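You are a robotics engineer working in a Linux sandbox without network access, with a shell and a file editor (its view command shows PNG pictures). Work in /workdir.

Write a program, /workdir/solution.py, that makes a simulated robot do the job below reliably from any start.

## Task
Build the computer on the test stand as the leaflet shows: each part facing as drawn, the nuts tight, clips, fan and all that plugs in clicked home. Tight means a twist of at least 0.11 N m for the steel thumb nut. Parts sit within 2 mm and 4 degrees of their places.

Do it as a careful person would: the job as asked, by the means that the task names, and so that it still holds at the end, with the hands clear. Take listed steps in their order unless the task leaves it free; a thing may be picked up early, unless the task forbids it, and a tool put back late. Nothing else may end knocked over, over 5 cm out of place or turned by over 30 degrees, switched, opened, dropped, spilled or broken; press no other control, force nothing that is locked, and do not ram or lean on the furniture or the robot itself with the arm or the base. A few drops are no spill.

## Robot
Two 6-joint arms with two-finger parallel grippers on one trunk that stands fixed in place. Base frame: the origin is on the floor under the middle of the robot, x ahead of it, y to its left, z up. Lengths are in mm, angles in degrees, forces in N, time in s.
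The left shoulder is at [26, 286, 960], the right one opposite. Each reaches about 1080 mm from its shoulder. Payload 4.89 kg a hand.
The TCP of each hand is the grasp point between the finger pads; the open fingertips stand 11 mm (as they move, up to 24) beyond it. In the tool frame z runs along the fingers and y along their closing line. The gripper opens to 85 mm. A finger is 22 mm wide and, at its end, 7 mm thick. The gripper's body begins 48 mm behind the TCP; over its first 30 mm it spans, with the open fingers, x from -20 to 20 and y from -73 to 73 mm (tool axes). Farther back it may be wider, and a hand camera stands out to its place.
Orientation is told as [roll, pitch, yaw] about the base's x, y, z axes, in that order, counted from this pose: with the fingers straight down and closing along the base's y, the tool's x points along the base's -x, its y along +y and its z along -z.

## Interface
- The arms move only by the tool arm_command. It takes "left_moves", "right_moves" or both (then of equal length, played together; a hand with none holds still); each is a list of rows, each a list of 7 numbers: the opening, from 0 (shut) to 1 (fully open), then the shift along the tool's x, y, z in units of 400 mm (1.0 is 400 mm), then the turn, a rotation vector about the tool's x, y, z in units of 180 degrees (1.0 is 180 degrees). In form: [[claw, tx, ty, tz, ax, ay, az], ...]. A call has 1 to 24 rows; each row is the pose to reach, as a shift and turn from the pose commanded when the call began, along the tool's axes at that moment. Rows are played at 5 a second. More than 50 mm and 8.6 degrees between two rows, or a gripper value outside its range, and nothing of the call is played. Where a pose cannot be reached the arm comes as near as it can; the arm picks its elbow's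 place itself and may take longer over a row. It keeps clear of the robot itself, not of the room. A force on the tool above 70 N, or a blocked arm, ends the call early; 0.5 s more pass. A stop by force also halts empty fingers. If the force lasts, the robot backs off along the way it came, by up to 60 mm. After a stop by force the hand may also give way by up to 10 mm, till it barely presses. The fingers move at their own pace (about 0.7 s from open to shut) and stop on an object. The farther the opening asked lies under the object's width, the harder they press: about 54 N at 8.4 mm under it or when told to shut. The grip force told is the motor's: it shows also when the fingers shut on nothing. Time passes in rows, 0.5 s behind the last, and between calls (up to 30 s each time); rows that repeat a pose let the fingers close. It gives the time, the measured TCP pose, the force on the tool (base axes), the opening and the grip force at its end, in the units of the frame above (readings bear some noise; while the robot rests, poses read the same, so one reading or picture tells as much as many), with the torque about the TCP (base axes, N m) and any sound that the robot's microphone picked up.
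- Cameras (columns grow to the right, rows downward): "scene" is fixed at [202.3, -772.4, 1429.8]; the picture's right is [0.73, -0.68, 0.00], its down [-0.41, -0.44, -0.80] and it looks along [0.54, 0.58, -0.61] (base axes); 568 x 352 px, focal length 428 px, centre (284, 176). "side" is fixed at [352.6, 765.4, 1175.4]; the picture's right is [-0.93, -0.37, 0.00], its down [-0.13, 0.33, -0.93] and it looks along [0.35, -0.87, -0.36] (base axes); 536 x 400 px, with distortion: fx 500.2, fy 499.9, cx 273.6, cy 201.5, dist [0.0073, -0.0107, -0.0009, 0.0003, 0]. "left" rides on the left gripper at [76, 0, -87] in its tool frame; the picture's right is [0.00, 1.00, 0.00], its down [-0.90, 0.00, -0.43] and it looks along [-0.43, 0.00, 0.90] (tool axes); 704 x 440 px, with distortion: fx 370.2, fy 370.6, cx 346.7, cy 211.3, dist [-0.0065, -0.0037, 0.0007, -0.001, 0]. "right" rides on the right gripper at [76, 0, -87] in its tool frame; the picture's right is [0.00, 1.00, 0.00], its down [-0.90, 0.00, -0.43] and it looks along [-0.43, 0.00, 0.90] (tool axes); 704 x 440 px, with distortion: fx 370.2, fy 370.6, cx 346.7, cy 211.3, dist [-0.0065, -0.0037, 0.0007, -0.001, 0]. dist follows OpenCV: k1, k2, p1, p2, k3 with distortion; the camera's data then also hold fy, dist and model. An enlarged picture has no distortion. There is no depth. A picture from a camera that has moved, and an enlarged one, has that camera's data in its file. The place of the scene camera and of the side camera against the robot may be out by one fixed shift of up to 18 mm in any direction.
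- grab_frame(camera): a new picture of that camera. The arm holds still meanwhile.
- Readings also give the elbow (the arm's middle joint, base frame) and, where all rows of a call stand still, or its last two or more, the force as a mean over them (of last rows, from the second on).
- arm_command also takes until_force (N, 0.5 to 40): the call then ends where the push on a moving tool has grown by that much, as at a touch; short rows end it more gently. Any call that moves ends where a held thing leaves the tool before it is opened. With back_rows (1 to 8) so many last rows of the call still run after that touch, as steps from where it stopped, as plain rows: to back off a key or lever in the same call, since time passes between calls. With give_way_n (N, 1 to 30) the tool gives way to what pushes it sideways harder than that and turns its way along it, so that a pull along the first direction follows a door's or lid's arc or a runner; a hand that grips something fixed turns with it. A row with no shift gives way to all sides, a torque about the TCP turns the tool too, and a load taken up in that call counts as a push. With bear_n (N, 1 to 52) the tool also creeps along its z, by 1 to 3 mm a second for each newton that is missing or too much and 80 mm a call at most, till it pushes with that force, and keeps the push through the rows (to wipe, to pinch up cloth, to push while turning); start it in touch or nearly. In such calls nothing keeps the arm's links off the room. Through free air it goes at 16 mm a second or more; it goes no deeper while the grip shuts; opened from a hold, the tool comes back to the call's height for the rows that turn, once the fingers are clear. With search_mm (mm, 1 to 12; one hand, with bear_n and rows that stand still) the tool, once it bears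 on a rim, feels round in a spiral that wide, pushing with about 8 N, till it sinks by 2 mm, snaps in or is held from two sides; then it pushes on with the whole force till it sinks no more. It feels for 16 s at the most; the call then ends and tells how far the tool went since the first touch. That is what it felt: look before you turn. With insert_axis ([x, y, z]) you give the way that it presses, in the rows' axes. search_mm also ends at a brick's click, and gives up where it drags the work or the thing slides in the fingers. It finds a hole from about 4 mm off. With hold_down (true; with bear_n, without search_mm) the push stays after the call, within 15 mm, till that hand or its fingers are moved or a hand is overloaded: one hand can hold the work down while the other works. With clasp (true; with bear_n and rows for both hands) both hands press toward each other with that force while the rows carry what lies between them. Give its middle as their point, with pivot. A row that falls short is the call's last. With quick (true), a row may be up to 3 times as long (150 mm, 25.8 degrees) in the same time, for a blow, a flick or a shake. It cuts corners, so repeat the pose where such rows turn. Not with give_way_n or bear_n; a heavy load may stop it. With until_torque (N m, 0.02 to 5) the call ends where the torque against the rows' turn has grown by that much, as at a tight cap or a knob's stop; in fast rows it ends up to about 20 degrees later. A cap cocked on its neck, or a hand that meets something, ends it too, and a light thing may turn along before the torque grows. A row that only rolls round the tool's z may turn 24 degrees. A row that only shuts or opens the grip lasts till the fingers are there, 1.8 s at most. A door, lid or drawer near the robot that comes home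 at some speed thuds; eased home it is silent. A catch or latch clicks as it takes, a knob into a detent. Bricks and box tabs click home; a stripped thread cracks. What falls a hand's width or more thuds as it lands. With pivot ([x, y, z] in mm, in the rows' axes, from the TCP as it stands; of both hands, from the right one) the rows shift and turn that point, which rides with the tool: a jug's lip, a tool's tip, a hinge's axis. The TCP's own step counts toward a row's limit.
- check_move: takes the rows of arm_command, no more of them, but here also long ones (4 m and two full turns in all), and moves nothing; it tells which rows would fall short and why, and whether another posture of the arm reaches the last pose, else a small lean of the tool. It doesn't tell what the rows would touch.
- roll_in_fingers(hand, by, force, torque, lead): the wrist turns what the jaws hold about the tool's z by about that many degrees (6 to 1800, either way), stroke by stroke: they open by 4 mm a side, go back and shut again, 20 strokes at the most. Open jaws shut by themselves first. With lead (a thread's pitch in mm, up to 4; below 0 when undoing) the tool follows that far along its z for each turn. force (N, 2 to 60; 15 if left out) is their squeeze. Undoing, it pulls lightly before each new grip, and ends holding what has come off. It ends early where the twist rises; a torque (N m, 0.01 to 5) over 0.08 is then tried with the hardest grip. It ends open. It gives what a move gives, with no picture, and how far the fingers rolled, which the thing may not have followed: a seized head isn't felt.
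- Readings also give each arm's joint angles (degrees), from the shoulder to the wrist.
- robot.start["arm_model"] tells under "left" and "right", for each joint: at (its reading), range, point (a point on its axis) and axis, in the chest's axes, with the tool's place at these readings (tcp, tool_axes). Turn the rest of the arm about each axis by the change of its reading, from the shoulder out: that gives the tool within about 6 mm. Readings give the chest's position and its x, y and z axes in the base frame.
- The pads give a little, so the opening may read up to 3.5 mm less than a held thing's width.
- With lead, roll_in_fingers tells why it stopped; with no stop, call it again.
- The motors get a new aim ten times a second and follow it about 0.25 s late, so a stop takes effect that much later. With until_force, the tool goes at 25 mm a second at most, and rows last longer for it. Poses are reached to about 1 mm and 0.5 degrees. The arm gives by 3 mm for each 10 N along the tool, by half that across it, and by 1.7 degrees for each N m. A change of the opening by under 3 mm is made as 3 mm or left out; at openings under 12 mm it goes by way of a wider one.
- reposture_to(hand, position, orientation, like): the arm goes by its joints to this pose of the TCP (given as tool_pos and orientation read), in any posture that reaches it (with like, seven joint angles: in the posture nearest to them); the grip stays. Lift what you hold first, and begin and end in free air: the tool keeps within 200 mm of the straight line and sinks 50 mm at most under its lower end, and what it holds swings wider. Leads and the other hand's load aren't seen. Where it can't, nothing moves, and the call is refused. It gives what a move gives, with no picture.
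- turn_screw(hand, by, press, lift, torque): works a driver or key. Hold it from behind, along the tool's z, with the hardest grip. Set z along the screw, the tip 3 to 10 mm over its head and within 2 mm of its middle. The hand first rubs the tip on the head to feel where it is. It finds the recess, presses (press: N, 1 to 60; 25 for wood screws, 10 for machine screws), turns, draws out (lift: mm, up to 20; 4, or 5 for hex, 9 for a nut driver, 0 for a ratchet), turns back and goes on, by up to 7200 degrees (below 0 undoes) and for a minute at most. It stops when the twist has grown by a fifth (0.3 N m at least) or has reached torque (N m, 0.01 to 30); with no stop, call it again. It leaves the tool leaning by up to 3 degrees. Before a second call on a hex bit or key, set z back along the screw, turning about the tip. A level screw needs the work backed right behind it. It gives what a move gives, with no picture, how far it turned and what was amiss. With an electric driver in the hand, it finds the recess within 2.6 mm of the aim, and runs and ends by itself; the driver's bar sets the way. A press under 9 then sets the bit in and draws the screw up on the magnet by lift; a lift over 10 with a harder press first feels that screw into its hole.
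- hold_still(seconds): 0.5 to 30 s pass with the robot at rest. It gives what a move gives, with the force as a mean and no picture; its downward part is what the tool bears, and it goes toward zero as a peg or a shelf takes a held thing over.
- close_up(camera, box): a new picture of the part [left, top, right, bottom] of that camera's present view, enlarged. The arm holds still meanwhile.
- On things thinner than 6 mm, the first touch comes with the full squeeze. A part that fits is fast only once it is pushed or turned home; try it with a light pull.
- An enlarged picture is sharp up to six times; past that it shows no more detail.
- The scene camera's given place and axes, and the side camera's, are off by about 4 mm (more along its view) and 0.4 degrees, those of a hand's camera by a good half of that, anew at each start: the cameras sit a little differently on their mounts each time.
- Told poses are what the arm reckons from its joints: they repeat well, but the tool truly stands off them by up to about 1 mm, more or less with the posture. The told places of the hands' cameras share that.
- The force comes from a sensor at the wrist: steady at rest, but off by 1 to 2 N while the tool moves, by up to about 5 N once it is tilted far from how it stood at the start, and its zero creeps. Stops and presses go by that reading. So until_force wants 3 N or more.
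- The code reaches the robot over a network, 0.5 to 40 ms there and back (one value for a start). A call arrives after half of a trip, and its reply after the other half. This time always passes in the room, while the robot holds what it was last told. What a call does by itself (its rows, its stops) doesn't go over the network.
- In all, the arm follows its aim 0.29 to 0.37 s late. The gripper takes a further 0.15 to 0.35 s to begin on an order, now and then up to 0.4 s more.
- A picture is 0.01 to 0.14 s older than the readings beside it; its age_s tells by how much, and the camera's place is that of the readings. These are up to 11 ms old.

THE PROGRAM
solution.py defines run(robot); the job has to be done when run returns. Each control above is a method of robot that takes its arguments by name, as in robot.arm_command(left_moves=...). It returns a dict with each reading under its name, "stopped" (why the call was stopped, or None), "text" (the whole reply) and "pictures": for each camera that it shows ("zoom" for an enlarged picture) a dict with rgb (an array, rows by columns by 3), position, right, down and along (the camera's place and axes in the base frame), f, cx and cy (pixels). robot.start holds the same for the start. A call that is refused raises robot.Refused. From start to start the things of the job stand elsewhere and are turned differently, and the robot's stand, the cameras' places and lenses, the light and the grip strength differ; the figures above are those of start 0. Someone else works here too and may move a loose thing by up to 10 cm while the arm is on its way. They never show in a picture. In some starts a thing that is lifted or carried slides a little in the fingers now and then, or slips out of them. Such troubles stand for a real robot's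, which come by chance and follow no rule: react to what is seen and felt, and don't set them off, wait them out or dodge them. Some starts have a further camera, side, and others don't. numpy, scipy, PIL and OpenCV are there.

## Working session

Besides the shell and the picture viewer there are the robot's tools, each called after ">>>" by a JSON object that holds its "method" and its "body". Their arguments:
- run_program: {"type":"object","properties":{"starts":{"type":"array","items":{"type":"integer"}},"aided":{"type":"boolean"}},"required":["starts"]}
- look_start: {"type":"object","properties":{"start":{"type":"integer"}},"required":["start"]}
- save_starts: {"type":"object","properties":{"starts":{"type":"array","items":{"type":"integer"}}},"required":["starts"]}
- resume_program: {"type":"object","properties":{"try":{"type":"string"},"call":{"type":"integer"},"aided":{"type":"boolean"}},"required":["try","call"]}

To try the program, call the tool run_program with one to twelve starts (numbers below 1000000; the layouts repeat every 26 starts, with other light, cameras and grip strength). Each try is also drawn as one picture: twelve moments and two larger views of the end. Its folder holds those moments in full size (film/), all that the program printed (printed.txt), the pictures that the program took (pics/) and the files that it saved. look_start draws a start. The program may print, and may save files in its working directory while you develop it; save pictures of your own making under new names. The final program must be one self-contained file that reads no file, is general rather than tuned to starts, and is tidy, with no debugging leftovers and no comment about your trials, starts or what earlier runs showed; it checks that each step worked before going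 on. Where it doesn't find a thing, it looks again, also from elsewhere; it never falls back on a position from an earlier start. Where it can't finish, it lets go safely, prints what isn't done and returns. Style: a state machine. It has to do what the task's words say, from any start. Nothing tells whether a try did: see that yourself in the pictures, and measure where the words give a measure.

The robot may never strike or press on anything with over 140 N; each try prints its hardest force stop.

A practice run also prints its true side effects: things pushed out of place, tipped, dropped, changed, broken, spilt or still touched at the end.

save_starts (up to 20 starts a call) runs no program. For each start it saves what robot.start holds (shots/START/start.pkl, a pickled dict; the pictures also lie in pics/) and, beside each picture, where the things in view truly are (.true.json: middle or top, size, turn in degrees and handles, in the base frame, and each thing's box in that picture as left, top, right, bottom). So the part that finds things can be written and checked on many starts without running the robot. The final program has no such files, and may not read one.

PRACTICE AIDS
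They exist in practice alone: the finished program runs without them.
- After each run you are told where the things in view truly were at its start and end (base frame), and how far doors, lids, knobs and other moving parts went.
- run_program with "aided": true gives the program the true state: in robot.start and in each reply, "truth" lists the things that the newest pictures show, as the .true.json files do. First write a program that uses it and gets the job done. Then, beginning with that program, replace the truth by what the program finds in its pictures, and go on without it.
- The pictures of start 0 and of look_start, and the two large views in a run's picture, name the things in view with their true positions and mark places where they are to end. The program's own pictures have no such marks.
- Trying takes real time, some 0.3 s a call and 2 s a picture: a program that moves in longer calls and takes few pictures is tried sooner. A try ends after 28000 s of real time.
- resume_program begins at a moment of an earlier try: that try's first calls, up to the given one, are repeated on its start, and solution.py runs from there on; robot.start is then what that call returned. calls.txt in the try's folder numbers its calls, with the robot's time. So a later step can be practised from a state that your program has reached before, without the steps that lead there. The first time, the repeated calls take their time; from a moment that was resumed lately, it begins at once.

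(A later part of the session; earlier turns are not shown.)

```bash
cd /workdir; cat src/c_solid.py src/d_models.py
```

```text
# ----------------------------------------------------------------------------
# Shapes: every thing is a set of coloured convex solids.
# ----------------------------------------------------------------------------

class Solid:
    """A convex solid spanned between two polygons with equally many corners."""

    def __init__(self, lower, upper, colour, smooth=False):
        lower, upper = np.asarray(lower, float), np.asarray(upper, float)
        count = len(lower)
        self.colour = np.asarray(colour, float)
        self.vertices = np.vstack([lower, upper])
        ring, after = np.arange(count), np.roll(np.arange(count), -1)
        caps = [np.cross(p - p.mean(0), p[after] - p.mean(0)).sum(0) for p in (lower, upper)]
        normals = np.vstack([np.cross(upper[after] - lower, upper - lower[after]), caps])
        anchors = np.vstack([lower, lower[:1], upper[:1]])
        normals /= np.linalg.norm(normals, axis=1, keepdims=True)
        normals *= np.sign(np.sum(normals * (anchors - self.vertices.mean(0)), axis=1))[:, None]
        self.normals, self.offsets = normals, np.sum(normals * anchors, axis=1)
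        self.edge_ends = np.stack([np.vstack([lower, upper, lower]), np.vstack([lower[after], upper[after], upper])], 1)
        faces = np.stack([np.tile(ring, 3), np.r_[[count] * count, [count + 1] * count, np.roll(ring, 1)]], 1)
        self.edge_normals = normals[faces]
        self.edge_smooth = np.r_[np.zeros(2 * count, bool), np.full(count, smooth)]


def extrude(axis, span, polygon, colour, smooth=False, far_polygon=None):
    """A prism along axis 'x', 'y' or 'z'; the polygon lists the two other coordinates in their order."""
    index = "xyz".index(axis)
    ends = (polygon, polygon if far_polygon is None else far_polygon)
    lower, upper = (np.insert(np.asarray(p, float), index, level, axis=1) for p, level in zip(ends, span))
    return Solid(lower, upper, colour, smooth)


def box(xs, ys, zs, colour):
    return extrude("z", zs, [(xs[0], ys[0]), (xs[1], ys[0]), (xs[1], ys[1]), (xs[0], ys[1])], colour)


def about(middle, size):
    return middle - size / 2, middle + size / 2


def cylinder(axis, span, centre, diameter, colour, far_diameter=None, sides=24):
    angles = (np.arange(sides) + 0.5) * 2 * np.pi / sides
    circle = np.column_stack([np.cos(angles), np.sin(angles)]) / 2
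    far = diameter if far_diameter is None else far_diameter
    return extrude(axis, span, circle * diameter + centre, colour, sides > 8, circle * far + centre)


def wall(axis, span, inner, outer, zs, lead, colour):
    """A socket's wall along axis 'x' or 'y' with a lead-in (width, depth) at its inner top edge."""
    top_inner = inner + math.copysign(lead[0], outer - inner)
    profile = [(outer, zs[0]), (inner, zs[0]), (inner, zs[1] - lead[1]), (top_inner, zs[1]), (outer, zs[1])]
    return extrude(axis, span, profile, colour)


def socket(centre, inner, outer, zs, lead, colour, corners=None):
    """Four walls round a rectangular pocket; with corners, only wall pieces that long at each corner."""
    solids = []
    for along, axis in enumerate("xy"):
        across = 1 - along
        low, high = about(centre[along], outer[along])
        spans = [(low, high)] if corners is None else [(low, low + corners[along]), (high - corners[along], high)]
        for span, sign in itertools.product(spans, (-0.5, 0.5)):
            solids.append(wall(axis, span, centre[across] + sign * inner[across],
                               centre[across] + sign * outer[across], zs, lead, colour))
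    return solids


class Shape:
    """Solids for the eye, and boxes (x, y and z spans) for keeping clear."""

    def __init__(self, solids):
        self.solids = solids
        self.edge_ends = np.concatenate([s.edge_ends for s in solids])
        self.edge_normals = np.concatenate([s.edge_normals for s in solids])
        self.edge_smooth = np.concatenate([s.edge_smooth for s in solids])
        self.vertices = np.concatenate([s.vertices for s in solids])
        self.first_vertex = np.cumsum([0] + [len(s.vertices) for s in solids[:-1]])
        self.low, self.high = self.vertices.min(0), self.vertices.max(0)
        self.centre = (self.low + self.high) / 2
        self.radius = float(np.linalg.norm(self.vertices - self.centre, axis=1).max())
        spans = np.array([np.column_stack([s.vertices.min(0), s.vertices.max(0)]) for s in solids])
        self.hull = spans[np.ptp(spans, axis=2).min(1) > 0.1]
        self.inside = np.concatenate([0.75 * s.vertices + 0.25 * s.vertices.mean(0) for s in solids])
        self.corners = np.array(list(itertools.product(*zip(self.low, self.high))))

    def holds(self, points, rim=0.0):
        """Which of the points, given in its own frame, lie in its boxes or within a rim of them."""
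        return np.all((points[:, None] > self.hull[:, :, 0] - rim) & (points[:, None] < self.hull[:, :, 1] + rim), axis=2).any(1)

    def resting(self, up):
        """The pose in which it stands over the origin with one of its directions up."""
        rotation = rot_between(up, EZ)
        return pose(-(rotation @ self.centre) * (1, 1, 0) - EZ * (self.vertices @ rotation[2]).min(), rotation)


def trace(bodies, view, pixels):
    """Cast the rays of pixels into bodies, a list of (shape, pose).

    Gives for each ray the depth, the body's index (-1 for none), the colour and the normal of what it meets.
    """
    count = len(pixels)
    depth, owner = np.full(count, np.inf), np.full(count, -1)
    colour, normal = np.zeros((count, 3)), np.zeros((count, 3))
    rays = view.rays(pixels)
    for index, (shape, placed) in enumerate(bodies):
        corners, corner_depth = view.project(apply(placed, shape.vertices))
        behind = np.minimum.reduceat(corner_depth, shape.first_vertex) < 5
        low = np.minimum.reduceat(corners, shape.first_vertex)
        high = np.maximum.reduceat(corners, shape.first_vertex)
        near = ((pixels[:, 0] >= low[:, :1]) & (pixels[:, 0] <= high[:, :1])
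                & (pixels[:, 1] >= low[:, 1:]) & (pixels[:, 1] <= high[:, 1:]) & ~behind[:, None])
        origin = apply(inverse(placed), view.position)
        local = rays @ placed[:3, :3]
        for number in np.flatnonzero(near.any(1)):
            solid, which = shape.solids[number], np.flatnonzero(near[number])
            slope = local[which] @ solid.normals.T
            slope[np.abs(slope) < 1e-9] = 1e-9
            crossing = (solid.offsets - solid.normals @ origin) / slope
            entering = np.where(slope < 0, crossing, -np.inf)
            face = entering.argmax(1)
            enter = entering[np.arange(len(which)), face]
            hit = (enter < np.where(slope > 0, crossing, np.inf).min(1)) & (enter < depth[which]) & (enter > 0)
            which = which[hit]
            depth[which], owner[which], colour[which] = enter[hit], index, solid.colour
            normal[which] = solid.normals[face[hit]] @ placed[:3, :3].T
    return depth, owner, colour, normal


# ----------------------------------------------------------------------------
# The parts.  Each part's axes are the board's once it is fitted; its origin is the middle of what plugs in.
# Colours are given for a picture that is balanced so that the bench top is mid grey.
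# ----------------------------------------------------------------------------

BENCH = (128, 128, 128)
BLACK = (58, 58, 58)
HOLE = (35, 35, 35)
WHITE = (205, 203, 200)
PLATE = (180, 181, 178)
STEEL = (175, 175, 175)
KNURL = (135, 135, 135)
ALUMINIUM = (175, 180, 184)
BRASS = (155, 130, 75)
GOLD = (175, 142, 60)
YELLOW = (210, 180, 56)
ORANGE = (205, 118, 56)
COPPER = (160, 100, 68)
WOOD = (175, 140, 95)
WOOD_SHADE = (95, 68, 45)
BOARD_BLUE = (68, 88, 114)
CLIP_BLUE = (61, 105, 175)
SLOT_RED = (185, 68, 63)
SLOT_GREEN = (72, 144, 86)
SLOT_PURPLE = (117, 80, 160)
CARD_RED = (135, 65, 62)
CARD_GREEN = (55, 100, 65)
CARD_PURPLE = (95, 68, 128)
CARD_GOLD = (140, 115, 48)
MEMORY_GREEN = (48, 122, 78)
CHIP_GREEN = (52, 80, 64)
PAD_GREY = (110, 110, 112)
FINGER_GREY = (55, 55, 57)

BOARD_THICKNESS = 2.4
BOARD_HOLES = list(itertools.product((-103.0, 103.0), (-83.0, 83.0)))
PROCESSOR_AT = (-22, 48)
STUDS_AT = [(-68, 48), (24, 48)]
STICK_AT = (-40, -2)
MEMORY_AT = [(52, 12), (73, 12)]
POWER_AT = (100, 5)
NETWORK_AT = (-50, -31)
GRAPHICS_AT = (-25, -56)
DIAGNOSTIC_AT = (-40, -84)
CELL_AT = (28, -83)
BEEPER_AT = (70, -78)


def square(size):
    return about(0, size)


def slab(centre, size, zs, colour):
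    return box(about(centre[0], size[0]), about(centre[1], size[1]), zs, colour)


def decal(level):
    return level - 0.03, level + 0.03


def board_shape():
    solids = [box(square(226), square(186), (-BOARD_THICKNESS, 0), BOARD_BLUE),
              box((-113, -89), (-5, 60.1), (0, 27.2), ALUMINIUM),
              slab(PROCESSOR_AT, (45, 45), (0, 3), BLACK),
              extrude("z", decal(0), [(-58, 14), (-44.6, 14), (-58, 27.4)], YELLOW),
              slab(STICK_AT, (76, 18), (0, 1), BLACK),
              box((-86, -82.8), about(STICK_AT[1], 22.2), (0, 6.3), ORANGE),
              slab((25, -13), (22, 22), (0, 3), BLACK),
              cylinder("z", (0, 6.6), BEEPER_AT, 13.2, WHITE),
              cylinder("z", decal(6.6), BEEPER_AT, 5.6, (90, 90, 90))]
    for hole in BOARD_HOLES:
        solids += [cylinder("z", decal(0), hole, 12.1, WHITE), cylinder("z", decal(0.03), hole, 5.1, HOLE)]
    for centre in STUDS_AT:
        solids += [cylinder("z", (0, 12.1), centre, 10.1, BRASS, sides=6),
                   cylinder("z", (12.1, 26.4), centre, 5.1, STEEL),
                   cylinder("z", (26.4, 27.9), centre, 5.1, STEEL, 2.5)]
    solids += socket(PROCESSOR_AT, (38.3, 38.3), (45.2, 45.2), (3, 6.5), (1.2, 1.4), WHITE, (10.4, 10.4))
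    solids += socket(STICK_AT, (81, 23), (86, 28), (0, 5.4), (1, 1.1), BLACK, (7.4, 7.4))
    solids += socket(POWER_AT, (7.8, 50.8), (13.7, 56.7), (0, 6.5), (1.0, 1.0), WHITE)
    solids.append(slab(POWER_AT, (7.8, 50.8), (0, 0.6), BLACK))
    for centre in MEMORY_AT:
        solids += socket(centre, (2.6, 134), (8.5, 142), (0, 6.4), (1, 1), BLACK)
        solids += [wall("x", about(centre[0], 8.5), centre[1] + sign * 67.0, centre[1] + sign * 71, (6.4, 16.1),
                        (2.0, 2.0), colour) for sign, colour in ((-1, WHITE), (1, BLACK))]
    for centre, length, colour in ((NETWORK_AT, 26.7, SLOT_GREEN), (GRAPHICS_AT, 80.7, SLOT_RED),
                                   (DIAGNOSTIC_AT, 40.7, SLOT_PURPLE), (CELL_AT, 10.7, YELLOW)):
        solids += socket(centre, (length, 2.6), (length + 5.8, 8.6), (0, 6.45), (1, 1), colour)
    solids += [slab((25 + k * 3.4, -13), (1.7, 22), (3, 17.2), BLACK) for k in range(-3, 4)]
    solids += [cylinder("z", (0, 8.5), (12 * k - 66, 86), 6.5, STEEL, sides=16) for k in range(8)]
    solids += [slab((-80, y), (8, 8), (0, 5.1), BLACK) for y in (18, 30, 66)]
    return Shape(solids)


def stand_shape():
    """The test stand; its origin lies on the bench under the middle of the four studs."""
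    solids = [box(square(249.6), (-104.7, 104.2), (4.8, 6), PLATE), box((-122, -118), (-14, 69), (6, 52), ORANGE)]
    for hole in BOARD_HOLES:
        solids += [cylinder("z", (6, 18), hole, 10, BRASS, sides=6), cylinder("z", (18, 26.6), hole, 4.05, STEEL),
                   cylinder("z", (26.6, 28.1), hole, 4.05, STEEL, 2)]
    return Shape(solids)


def nut_shape():
    return Shape([cylinder("z", (0, 10), (0, 0), 16.1, STEEL), cylinder("z", (0.3, 9.7), (0, 0), 16.2, KNURL),
                  cylinder("z", (-0.03, 10.03), (0, 0), 4.4, HOLE, sides=16)])


def processor_shape():
    return Shape([box(square(37.5), square(37.5), (0, 1.3), CHIP_GREEN),
                  box(square(33.1), square(33.1), (1.3, 4.6), WHITE),
                  extrude("z", decal(4.6), [(-15.9, -15.9), (-3, -15.9), (-15.9, -3)], YELLOW)])


def stick_shape():
    return Shape([box((-40, -32), square(22.1), (0, 9.7), ORANGE), box((-32, 40), square(22.1), (0, 6.9), BLACK)]
                 + [box((-32, 40), about(4 * k - 10, 2.15), (6.9, 9.7), BLACK) for k in range(6)])


def cooler_shape():
    solids = [box(square(29.8), square(29.8), (0, 3), COPPER), box(square(58.1), square(58.1), (3, 6.7), ALUMINIUM)]
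    solids += [box(about(3.55 * k, 1.3), square(58.1), (6.7, 32.1), ALUMINIUM) for k in range(-8, 9)]
    for sign in (-1, 1):
        solids += [box((sign * 29, sign * 54.1), square(16.15), (3, 6.1), ALUMINIUM),
                   slab((sign * 46, 0), (5.95, 5.95), (2.97, 6.13), (90, 90, 90))]
    return Shape(solids + socket((0, 0), (50.9, 50.9), (58, 58), (32.1, 36.1), (1.5, 1.5), BLACK, (10.5, 10.5)))


def clip_shape():
    return Shape([cylinder("z", (0, 33), (0, 0), 13, CLIP_BLUE), cylinder("z", (33, 34), (0, 0), 13, CLIP_BLUE, 11),
                  cylinder("z", decal(0), (0, 0), 5.8, (14, 38, 76), sides=16)])


def fan_shape():
    return Shape([box(square(50.1), square(50.1), (0, 15), BLACK),
                  cylinder("z", (-0.03, 15.03), (0, 0), 46, (85, 85, 82)),
                  cylinder("z", decal(15.03), (0, 0), 19, WHITE)])


def memory_shape():
    return Shape([box(square(1.9), square(133.4), (0, 5.9), GOLD),
                  box(square(6.35), (-54, 66.7), (5.9, 31), MEMORY_GREEN),
                  box(square(6.35), (-66.7, -54), (5.9, 31), WHITE)])


def power_shape():
    return Shape([box(square(6.7), square(50.1), (0, 6.1), WHITE), box(square(10.6), square(52.2), (6.1, 14.1), WHITE),
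                  box((-3.1, -1.1), square(52.1), (14.1, 38), CARD_GOLD),
                  box(decal(-3.1), square(44.4), (17.7, 34.1), WHITE)]
                 + [cylinder("z", (14.1, 35), (2, y), 5.9, COPPER if y < 0 else BLACK, sides=16)
                    for y in (-20, -12, 4, 12, 20)])


def card_solids(plug, length, height, colour):
    """What the cards share: plug, board, the black strip over the plug and the bracket."""
    return [box(square(plug), square(2), (0, 5.7), GOLD),
            box(square(length), square(2), (5.7, height - 0.2), colour),
            box(square(length - 8), square(6.3), (5.7, 9.3), BLACK),
            box((-length / 2 - 1.6, -length / 2), (-9.1, 3.1), (6.1, height), ALUMINIUM)]


def network_shape():
    return Shape(card_solids(26, 70.3, 43.7, CARD_GREEN) + [box((-35.1, -15), (-8.1, -1), (17.5, 33.4), STEEL),
                                                            box((0, 14), (-2.6, -1), (19.8, 33.2), BLACK)])


def graphics_shape():
    return Shape(card_solids(80.3, 120.3, 57.6, CARD_RED) + [box((-55.2, 56), (-5.1, -1), (8, 53.2), SLOT_RED),
                                                             box((-13, 29), (-12, -5.1), (9.6, 51.6), BLACK)])


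def diagnostic_shape():
    return Shape(card_solids(40.2, 70.3, 39.7, CARD_PURPLE) + [box((0, 26.1), (-5, -1), (17.7, 35.4), BLACK)])


def cell_shape():
    return Shape([box(square(10), square(2), (0, 5.7), GOLD), box(square(14.1), square(6.1), (5.7, 10.3), WHITE),
                  cylinder("y", square(4.4), (0, 19.7), 20.8, YELLOW, sides=32)])


def beeper_shape():
    return Shape([cylinder("z", (0, 1), (0, 0), 2.7, GOLD, 5, sides=16), cylinder("z", (1, 6.1), (0, 0), 5, GOLD, sides=16),
                  cylinder("z", (6.1, 17.4), (0, 0), 12.5, BLACK)])


def rack_shape():
    slots = (((-43, 89), (81, 3)), ((-43, 39), (27, 3)), ((-43, -9), (41, 3)), ((76, -84), (8, 51)))
    return Shape([box(square(230), square(240), (0, 13.5), WOOD)]
                 + [slab(centre, size, decal(13.5), WOOD_SHADE) for centre, size in slots])


def block_shape():
    return Shape([box(square(185), square(92), (0, 12), WOOD)]
                 + [slab((x, 23), (size, size), decal(12), WOOD_SHADE) for x, size in ((-70, 14), (-25, 14), (20, 6))])


def rest_shape():
    return Shape([slab((x, 0), (18, 160), (0, 14), WOOD) for x in (-73, 73)] + [slab((0, 0), (128, 20), (0, 14), WOOD)])


def pedestal_shape():
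    return Shape([box(square(46), square(46), (0, 4), WOOD), box(square(28), square(28), (4, 12.5), BLACK)])


def fingertip_reach(opening):
    """How far the fingertips stand beyond the TCP."""
    return np.sqrt(57.5 ** 2 - (opening / 2 - 5.7) ** 2) - 33.2


def pad_shape(opening):
    """The two finger pads, in the tool's frame."""
    tip, half, radius, length = fingertip_reach(opening), 10.95, 4.75, 37.35
    arc = [(half - radius + radius * math.cos(a), tip - radius + radius * math.sin(a))
           for a in np.radians(np.linspace(0, 90, 7))]
    outline = [(half, tip - length)] + arc + [(-x, z) for x, z in arc[::-1]] + [(-half, tip - length)]
    face, rubber = opening / 2, 1.53
    solids = []
    for sign in (-1, 1):
        solids += [extrude("y", (sign * face, sign * (face + rubber)), outline, FINGER_GREY, True),
                   extrude("y", (sign * (face + rubber), sign * (face + 6.6)), outline, PAD_GREY, True)]
    return Shape(solids)


def finger_shape(opening):
    """The fingers behind the pads, as far as they stand in the own camera's way."""
    tip, face = fingertip_reach(opening), opening / 2
    profile = [(6.6, -38), (6.6, -6.2), (11.6, -6.2), (13.9, -11.2), (13.9, -38)]
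    knuckle = [(2, -56), (1.2, -37.5), (15, -37.5), (47 - 0.14 * opening, -48), (47 - 0.14 * opening, -56)]
    return Shape([extrude("x", square(width), [(sign * (face + y), tip + z) for y, z in outline], FINGER_GREY)
                  for sign in (-1, 1) for width, outline in ((14.4, profile), (27, knuckle))])
```

```bash
cd /workdir; cat src/e_fit.py src/f_clear.py
```

```text
# ----------------------------------------------------------------------------
# Pictures, and fitting shapes to their edges.
# ----------------------------------------------------------------------------

DARK, BRIGHT = math.log(55), math.log(220)


def colour_features(rgb):
    """Log brightness, and two colour ratios that shading leaves alone."""
    logs = np.log(np.maximum(np.asarray(rgb, np.float32), 0) + np.float32(12))
    red, green, blue = logs[..., 0], logs[..., 1], logs[..., 2]
    return np.stack([(red + green + blue) / 3, red - green, (red + green) / 2 - blue], -1)


class View:
    """One undistorted picture with its camera; camera is the pose of right, down and along."""

    def __init__(self, rgb, focal, centre, camera, gain):
        self.rgb, self.focal, self.centre, self.camera, self.gain = rgb, focal, np.asarray(centre, float), camera, gain
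        self.height, self.width = rgb.shape[:2]
        self.blockers = []
        self.tool = None

    @property
    def position(self):
        return self.camera[:3, 3]

    def project(self, points):
        local = (np.asarray(points, float) - self.position) @ self.camera[:3, :3]
        depth = local[..., 2]
        return self.centre + self.focal * local[..., :2] / np.maximum(depth, 1.0)[..., None], depth

    def rays(self, pixels):
        flat = (np.asarray(pixels, float) - self.centre) / self.focal
        return np.concatenate([flat, np.ones(flat.shape[:-1] + (1,))], -1) @ self.camera[:3, :3].T

    def on_level(self, pixels, level):
        rays = self.rays(pixels)
        return self.position + rays * ((level - self.position[2]) / np.minimum(rays[..., 2:], -1e-3))

    def holds(self, pixels, border=0):
        return ((pixels[..., 0] >= border) & (pixels[..., 0] <= self.width - 1 - border)
                & (pixels[..., 1] >= border) & (pixels[..., 1] <= self.height - 1 - border))

    def _finger_mask(self):
        """Every fourth pixel that the own fingers hide."""
        mask = np.zeros((self.height // 4 + 1, self.width // 4 + 1), np.uint8)
        for shape, placed in self.blockers:
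            for solid in shape.solids:
                corners = np.clip(self.project(apply(placed, solid.vertices))[0] / 4, -5000, 5000)
                cv2.fillConvexPoly(mask, cv2.convexHull(corners.astype(np.int32)), 1)
        return cv2.dilate(mask, np.ones((3, 3))) > 0

    def behind_fingers(self, pixels):
        cells = (np.clip(pixels, 0, (self.width - 1, self.height - 1)) / 4).astype(int)
        return self._finger_mask[cells[..., 1], cells[..., 0]]

    def scale_at(self, point):
        """Pixels to the millimetre at a point."""
        return self.focal / max(float((point - self.position) @ self.camera[:3, 2]), 20.0)

    def features(self, stride):
        balanced = self.rgb * self.gain
        glare = cv2.inRange(self.rgb, (235, 235, 235), (255, 255, 255)) > 0
        balanced[glare] = 255 * np.min(self.gain)
        return colour_features(cv2.GaussianBlur(balanced, (0, 0), 0.8 * stride))

    def grain(self, stride):
        """The size of feature steps that noise makes."""
        rows = self.features(stride)[::8]
        return float(np.percentile(np.linalg.norm(rows[:, 2 * stride:] - rows[:, :-2 * stride], axis=2), 50))

    def sample(self, pixels, stride=1):
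        grid = pixels.astype(np.float32).reshape(len(pixels), -1, 2)
        values = cv2.remap(self.features(stride), grid, None, cv2.INTER_LINEAR, borderMode=cv2.BORDER_REPLICATE)
        return values.reshape(pixels.shape[:-1] + (3,))


def expected_features(colour, normal):
    """Features of a surface colour under light from above; a fourth value tells how much the shade may vary."""
    lit = np.clip(normal[..., 2:], 0, 1)
    return np.concatenate([colour_features(colour * (0.62 + 0.38 * lit)), 1.7 - 0.7 * lit], -1)


def colour_match(seen, expected):
    """From 1 for a colour as expected down to 0; shade and gloss are allowed for."""
    brightness, warm, yellow, slack = (expected[..., k] for k in range(4))
    tint = np.hypot(warm, yellow)
    scale = np.clip((seen[..., 1] * warm + seen[..., 2] * yellow) / np.maximum(tint ** 2, 1e-3), 0.6, 1.3)
    off_colour = ((seen[..., 1] - scale * warm) ** 2 + (seen[..., 2] - scale * yellow) ** 2) / (0.1 * (slack + tint)) ** 2
    gap = np.abs(np.clip(seen[..., 0], DARK, BRIGHT) - np.clip(brightness, DARK, BRIGHT))
    off_brightness = (np.maximum(gap / slack - 0.15, 0) / 0.33) ** 2
    return np.exp(-0.5 * np.minimum(off_colour + off_brightness, 30))


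class EdgeSamples:
    """Points on the edges that a placed shape shows in a view, with the evidence found across each."""

    def __init__(self, shape, placed, view, reach, others=(), budget=500, region=None):
        self.view = view
        pixels_per_mm = view.scale_at(apply(placed, shape.centre) if region is None else region[0])
        self.stride = int(min(4, max(1, math.ceil(reach * pixels_per_mm / 16))))
        self._place(shape, placed, budget, region)
        if len(self.points):
            self._keep_visible([(shape, placed)] + list(others) + view.blockers)
        self.count = len(self.points)
        if self.count:
            self._measure(int(min(24, max(4, reach * pixels_per_mm / self.stride))))

    def _place(self, shape, placed, budget, region):
        view = self.view
        eye = apply(inverse(placed), view.position)
        facing = np.einsum("efk,ek->ef", shape.edge_normals, eye - shape.edge_ends.mean(1)) > 0
        edges = np.flatnonzero(np.where(shape.edge_smooth, facing[:, 0] != facing[:, 1], facing.any(1)))
        ends = apply(placed, shape.edge_ends[edges])
        pixels, _ = view.project(ends)
        lengths = np.minimum(np.linalg.norm(pixels[:, 1] - pixels[:, 0], axis=1), 4000)
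        bounds = np.r_[0, np.cumsum(lengths)]
        marks = np.arange(1.0, bounds[-1], 3.0)
        which = np.searchsorted(bounds, marks) - 1
        share = (marks - bounds[which]) / lengths[which]
        tangents = (ends[:, 1] - ends[:, 0])[which]
        points = ends[which, 0] + share[:, None] * tangents
        pixels, depth = view.project(points)
        keep = view.holds(pixels, 4) & (depth > 20)
        if region is not None:
            keep &= np.linalg.norm(points - region[0], axis=1) < region[1]
        keep = np.flatnonzero(keep)
        keep = keep[::max(1, len(keep) // (2 * budget))]
        self.edge, self.share = edges[which[keep]], share[keep]
        self.points, self.pixels, self.depth = points[keep], pixels[keep], depth[keep]
        along = view.project(self.points + tangents[keep] * 1e-3)[0] - self.pixels
        along /= np.maximum(np.linalg.norm(along, axis=1, keepdims=True), 1e-12)
        self.across = np.column_stack([-along[:, 1], along[:, 0]])

    def _keep_visible(self, bodies):
        count = len(self.points)
        gap = 1.5 * self.stride
        sides = np.vstack([self.pixels - gap * self.across, self.pixels + gap * self.across])
        depth, owner, colour, normal = trace(bodies, self.view, sides)
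        expected = expected_features(colour, normal).reshape(2, count, 4)
        depth, owner, normal = depth.reshape(2, count), owner.reshape(2, count), normal.reshape(2, count, 3)
        slack = 0.4 + 5 * gap * self.depth / self.view.focal
        behind = np.minimum(depth - self.depth, 1e3)
        keep = (behind.min(0) > -slack) & ((np.abs(behind) < slack) & (owner == 0)).any(0)
        known = owner >= 0
        change = np.linalg.norm((expected[0] - expected[1])[:, :3], axis=1)
        crease = np.sum(normal[0] * normal[1], axis=1) < 0.9
        keep &= ~known.all(0) | (change > 0.08) | crease | (behind.max(0) > 2 * slack + 1)
        self.clear = np.where(known.all(0), np.clip(change / 0.35, 0.25, 1.0), 1.0)[keep]
        self.expected, self.known = expected[:, keep], known[:, keep]
        for name in ("edge", "share", "points", "pixels", "depth", "across"):
            setattr(self, name, getattr(self, name)[keep])

    def _measure(self, steps):
        """Score each place along each sample's cross line as that sample's edge."""
        stride, rim = self.stride, 3
        line = np.arange(-steps - rim, steps + rim + 1) * float(stride)
        along = np.column_stack([self.across[:, 1], -self.across[:, 0]])[:, None] * stride
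        pixels = self.pixels[:, None] + line[None, :, None] * self.across[:, None]
        profile = sum(self.view.sample(pixels + k * along, stride) for k in (-1.5, 0, 1.5)) / 3
        slope = np.linalg.norm(profile[:, 2:] - profile[:, :-2], axis=2)[:, rim - 2:len(line) - rim]
        before, here, after = slope[:, :-2], slope[:, 1:-1], slope[:, 2:]
        peak = (here >= before) & (here > after)
        self.offsets = line[rim:-rim] + stride * peak * 0.5 * (before - after) / np.minimum(before - 2 * here + after, -1e-6)
        floor = 0.02 + 2 * self.view.grain(stride)
        strength = here ** 2 / (here ** 2 + (1.5 * floor) ** 2) * (here > floor)
        sides = (profile[:, :-2 * rim], profile[:, 2 * rim:])
        match = [colour_match(side, self.expected[k][:, None]) for k, side in enumerate(sides)]
        for k in (0, 1):
            other = colour_match(sides[k], self.expected[1 - k][:, None])
            match[k] = np.where(self.known[k][:, None], match[k], 1 - 0.4 * other)
        self.scores = peak * strength * (0.05 + 0.95 * match[0] * match[1]) * self.view.holds(pixels[:, rim:-rim], 2)

    def pixel_gradient(self):
        """Change of each sample's place along its cross line for a shift of its point."""
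        camera = self.view.camera[:3, :3]
        flat = (self.pixels - self.view.centre) / self.view.focal
        local = np.column_stack([self.across, -np.sum(self.across * flat, axis=1)])
        return (local * (self.view.focal / self.depth)[:, None]) @ camera.T

    def jacobian(self, pivot):
        """The same for a shift of the shape and a turn, in degrees, about a pivot."""
        gradient = self.pixel_gradient()
        return np.hstack([gradient, np.radians(np.cross(self.points - pivot, gradient))])

    def pull(self, predicted, spread):
        """Where each sample's edge most likely lies, and how sure that is."""
        near = self.scores * np.exp(-0.5 * ((self.offsets - predicted[:, None]) / spread) ** 2)
        total = near.sum(1)
        return (near * self.offsets).sum(1) / np.maximum(total, 1e-9), self.clear * total / (total + 0.25)

    def agreement(self, tolerance):
        """For each sample, the score of an edge within the tolerance, in pixels, of its place."""
        return (self.scores * (np.abs(self.offsets) <= tolerance)).max(1)


def moved(placed, change, pivot):
    """The pose after a change of a shift and a turn about a pivot."""
    turn = rot_from_vector(change[3:])
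    return pose(pivot + change[:3] + turn @ (placed[:3, 3] - pivot), turn @ placed[:3, :3])


def change_between(start, end, pivot):
    """The change that moved() needs to take start to end."""
    step = end @ inverse(start)
    return np.r_[apply(step, pivot) - pivot, rot_vector(step)]


def stiffness(shift, turn, axes=None):
    """Information matrix for spreads along and about the given axes (the base's by default)."""
    axes = np.eye(3) if axes is None else axes[:3, :3]
    matrix = np.zeros((6, 6))
    for block, spread in ((slice(0, 3), shift), (slice(3, 6), turn)):
        matrix[block, block] = axes @ np.diag(np.broadcast_to(np.asarray(spread, float), 3) ** -2.0) @ axes.T
    return matrix


def anneal(terms, information, bias, first_spread):
    """Solve for the change that lays samples on edges; terms are (samples, jacobian), spreads in mm."""
    change = np.zeros(len(bias))
    matrix = information
    for spread in np.geomspace(first_spread, first_spread / 3.5, 6):
        matrix, target = information.copy(), bias.copy()
        for samples, jacobian in terms:
            pixels = max(spread * samples.view.focal / float(np.median(samples.depth)), 0.9 * samples.stride)
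            found, sureness = samples.pull(jacobian @ change, pixels)
            weight = sureness / pixels ** 2 * min(1.0, 60.0 / samples.count)
            matrix += jacobian.T @ (jacobian * weight[:, None])
            target += jacobian.T @ (weight * found)
        change = np.linalg.solve(matrix, target)
    return change, matrix


class Fit:
    """The result of fitting: the pose, the share of edges confirmed, and the spread left in mm and degrees."""

    def __init__(self, placed, quality, count, spread):
        self.pose, self.quality, self.count, self.spread = placed, quality, count, spread


def fit_shape(shape, start, views, reach, prior=None, others=(), region=None, budget=500, finest=0.6):
    """Lay a shape's edges on those in the views, from a start that is within reach (mm).

    prior is (pose, information); region is (point, radius) and limits the edges used.
    """
    anchor, information = prior if prior is not None else (start, stiffness(3 * reach, 12))
    placed, matrix = start, information
    reaches = [reach]
    while reaches[-1] > finest:
        reaches.append(max(reaches[-1] * 0.5, finest))
    for reach in reaches:
        pivot = apply(placed, shape.centre) if region is None else region[0]
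        found = [EdgeSamples(shape, placed, view, reach, others, budget, region) for view in views]
        terms = [(samples, samples.jacobian(pivot)) for samples in found if samples.count > 3]
        bias = information @ change_between(placed, anchor, pivot)
        change, matrix = anneal(terms, information, bias, 0.6 * reach)
        placed = moved(placed, change, pivot)
    quality, count = edge_quality(shape, placed, views, others, region, budget, finest / 2)
    return Fit(placed, quality, count, np.sqrt(np.diag(np.linalg.inv(matrix))))


def edge_quality(shape, placed, views, others=(), region=None, budget=500, tolerance=0.3):
    """The share of a placed shape's edges that the views confirm, and the number of samples behind that."""
    total = weight = 0.0
    for view in views:
        samples = EdgeSamples(shape, placed, view, tolerance, others, budget, region)
        if samples.count:
            pixels = max(1.2, tolerance * view.focal / float(np.median(samples.depth)))
            total += float(samples.clear @ np.minimum(samples.agreement(pixels) / 0.5, 1))
            weight += float(samples.clear.sum())
    return total / max(weight, 1.0), int(weight)


def colour_quality(shape, placed, views, others=()):
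    """How well the faces of a placed shape show their colours, from 0 to 1; small patches count much."""
    colours, matches = [np.zeros((0, 3))], [np.zeros(0)]
    for view in views:
        corners = np.clip(view.project(apply(placed, shape.corners))[0], 0, (view.width - 1, view.height - 1))
        xs, ys = np.linspace(corners.min(0), corners.max(0), 36).T
        pixels = np.stack(np.meshgrid(xs, ys), -1).reshape(-1, 2)
        _, owner, colour, normal = trace([(shape, placed)] + list(others) + view.blockers, view, pixels)
        seen = owner == 0
        if seen.any() and np.ptp(corners, axis=0).min() > 2:
            colours.append(colour[seen])
            matches.append(colour_match(view.sample(pixels[seen], 1), expected_features(colour[seen], normal[seen])))
    _, patch, sizes = np.unique(np.concatenate(colours), axis=0, return_inverse=True, return_counts=True)
    if not len(sizes):
        return 0.0
    means = np.bincount(patch.ravel(), np.concatenate(matches)) / sizes
    return float(np.exp(np.average(np.log(0.1 + 0.9 * means), weights=np.sqrt(sizes))))


# ----------------------------------------------------------------------------
# Keeping clear: oriented boxes and the gaps between them.
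# ----------------------------------------------------------------------------

class Boxes:
    """Oriented boxes; tags tell what each belongs to."""

    def __init__(self, centres, axes, halves, tags):
        self.centres, self.axes, self.halves, self.tags = centres, axes, halves, tags
        self.extents = np.einsum("nij,nj->ni", np.abs(axes), halves)

    @staticmethod
    def at(spans, poses, tag=None):
        """Boxes given as x, y and z spans, at each of the poses; tagged with the pose's number by default."""
        spans, poses = np.asarray(spans, float), np.reshape(poses, (-1, 4, 4))
        centres = np.einsum("pij,nj->pni", poses[:, :3, :3], spans.mean(2)) + poses[:, None, :3, 3]
        tags = np.repeat(np.arange(len(poses)) if tag is None else [tag] * len(poses), len(spans))
        return Boxes(centres.reshape(-1, 3), np.repeat(poses[:, :3, :3], len(spans), 0),
                     np.tile(np.abs(spans[:, :, 1] - spans[:, :, 0]) / 2, (len(poses), 1)), tags)

    @staticmethod
    def joined(groups):
        return Boxes(*(np.concatenate([getattr(g, name) for g in groups]) for name in ("centres", "axes", "halves", "tags")))

    def near_pairs(self, other, within):
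        """The pairs that may be nearer than within: own indices, the other's, and their gaps (below 0 in overlap)."""
        low, high = self.centres - self.extents - within, self.centres + self.extents + within
        other_low, other_high = other.centres - other.extents, other.centres + other.extents
        around = np.flatnonzero(np.all((other_high > low.min(0)) & (other_low < high.max(0)), axis=1))
        near = np.ones((len(low), len(around)), bool)
        for k in range(3):
            near &= (other_high[around, k] > low[:, k, None]) & (other_low[around, k] < high[:, k, None])
        i, j = np.nonzero(near)
        j = around[j]
        turn = self.axes[i].transpose(0, 2, 1) @ other.axes[j]
        shift = np.einsum("pki,pk->pi", self.axes[i], other.centres[j] - self.centres[i])
        a, b, size = self.halves[i], other.halves[j], np.abs(turn)
        on_own = np.abs(shift) - a - np.einsum("pij,pj->pi", size, b)
        on_other = np.abs(np.einsum("pij,pi->pj", turn, shift)) - b - np.einsum("pij,pi->pj", size, a)
        one, two = [1, 2, 0], [2, 0, 1]
        on_edges = (np.abs(shift[:, two, None] * turn[:, one] - shift[:, one, None] * turn[:, two])
                    - a[:, one, None] * size[:, two] - a[:, two, None] * size[:, one]
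                    - b[:, None, one] * size[:, :, two] - b[:, None, two] * size[:, :, one])
        sine = np.sqrt(np.maximum(1 - turn ** 2, 0))
        on_edges = np.where(sine > 0.02, on_edges / np.maximum(sine, 0.02), -1e9).reshape(-1, 9)
        return i, j, np.hstack([on_own, on_other, on_edges]).max(1)

    def gaps(self, other, within):
        """For each of the own tags 0, 1, ... the smallest gap to the other boxes, or within if that is less."""
        smallest = np.full(self.tags.max() + 1, float(within))
        i, _, gap = self.near_pairs(other, within)
        np.minimum.at(smallest, self.tags[i], gap)
        return smallest


def finger_spans(opening, squeezed=None):
    """Boxes round the fingers in the tool's frame; with squeezed, round all they sweep on shutting that far."""
    inner = (opening if squeezed is None else squeezed) / 2
    face, tip = opening / 2, fingertip_reach(2 * inner)
    spans = []
    for sign in (-1, 1):
        spans += [((-11, 11), (sign * inner, sign * (face + 7)), (tip - 39, tip)),
                  ((-7.5, 7.5), (sign * (inner + 6), sign * (face + 13.2)), (tip - 41, tip - 6.3))]
    return spans


def body_spans(opening):
    """Boxes round the rest of the hand: knuckles, palm, housing, sensor box, camera, its stalk, and the wrist."""
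    tip, knuckle, link = fingertip_reach(opening), 47 + 0.36 * opening, 66 + 0.13 * opening
    spans = [((-16, 16), (sign * opening / 2, sign * knuckle), (tip - 58, tip - 39)) for sign in (-1, 1)]
    return spans + [((-21, 21), (-link, link), (-96, tip - 58)), ((-38, 38), (-42, 42), (-165, -96)),
                    ((-57, -30), (-20, 20), (-122, -82)), ((60, 102), (-16, 16), (-117, -82)),
                    ((37, 70), (-8, 8), (-128, -100)), ((-41, 41), (-41, 41), (-295, -165))]


def link_boxes(kinematics, postures):
    """Boxes round upper arm, forearm and the two wrist links, tagged by posture."""
    elbow, first, second, third, inward = kinematics.chain(postures)[1]
    starts = np.concatenate([kinematics.base + 138 * inward, elbow, first, second])
    ends = np.concatenate([elbow + 138 * inward, first, second, third])
    radii = np.repeat([65.0, 52.0, 46.0, 46.0], len(postures))
    return Boxes((starts + ends) / 2, frame_zy(ends - starts, np.concatenate([inward, inward, third - second, inward])),
                 np.column_stack([radii, radii, length(ends - starts) / 2 + radii + 8]), np.tile(np.arange(len(postures)), 4))
```

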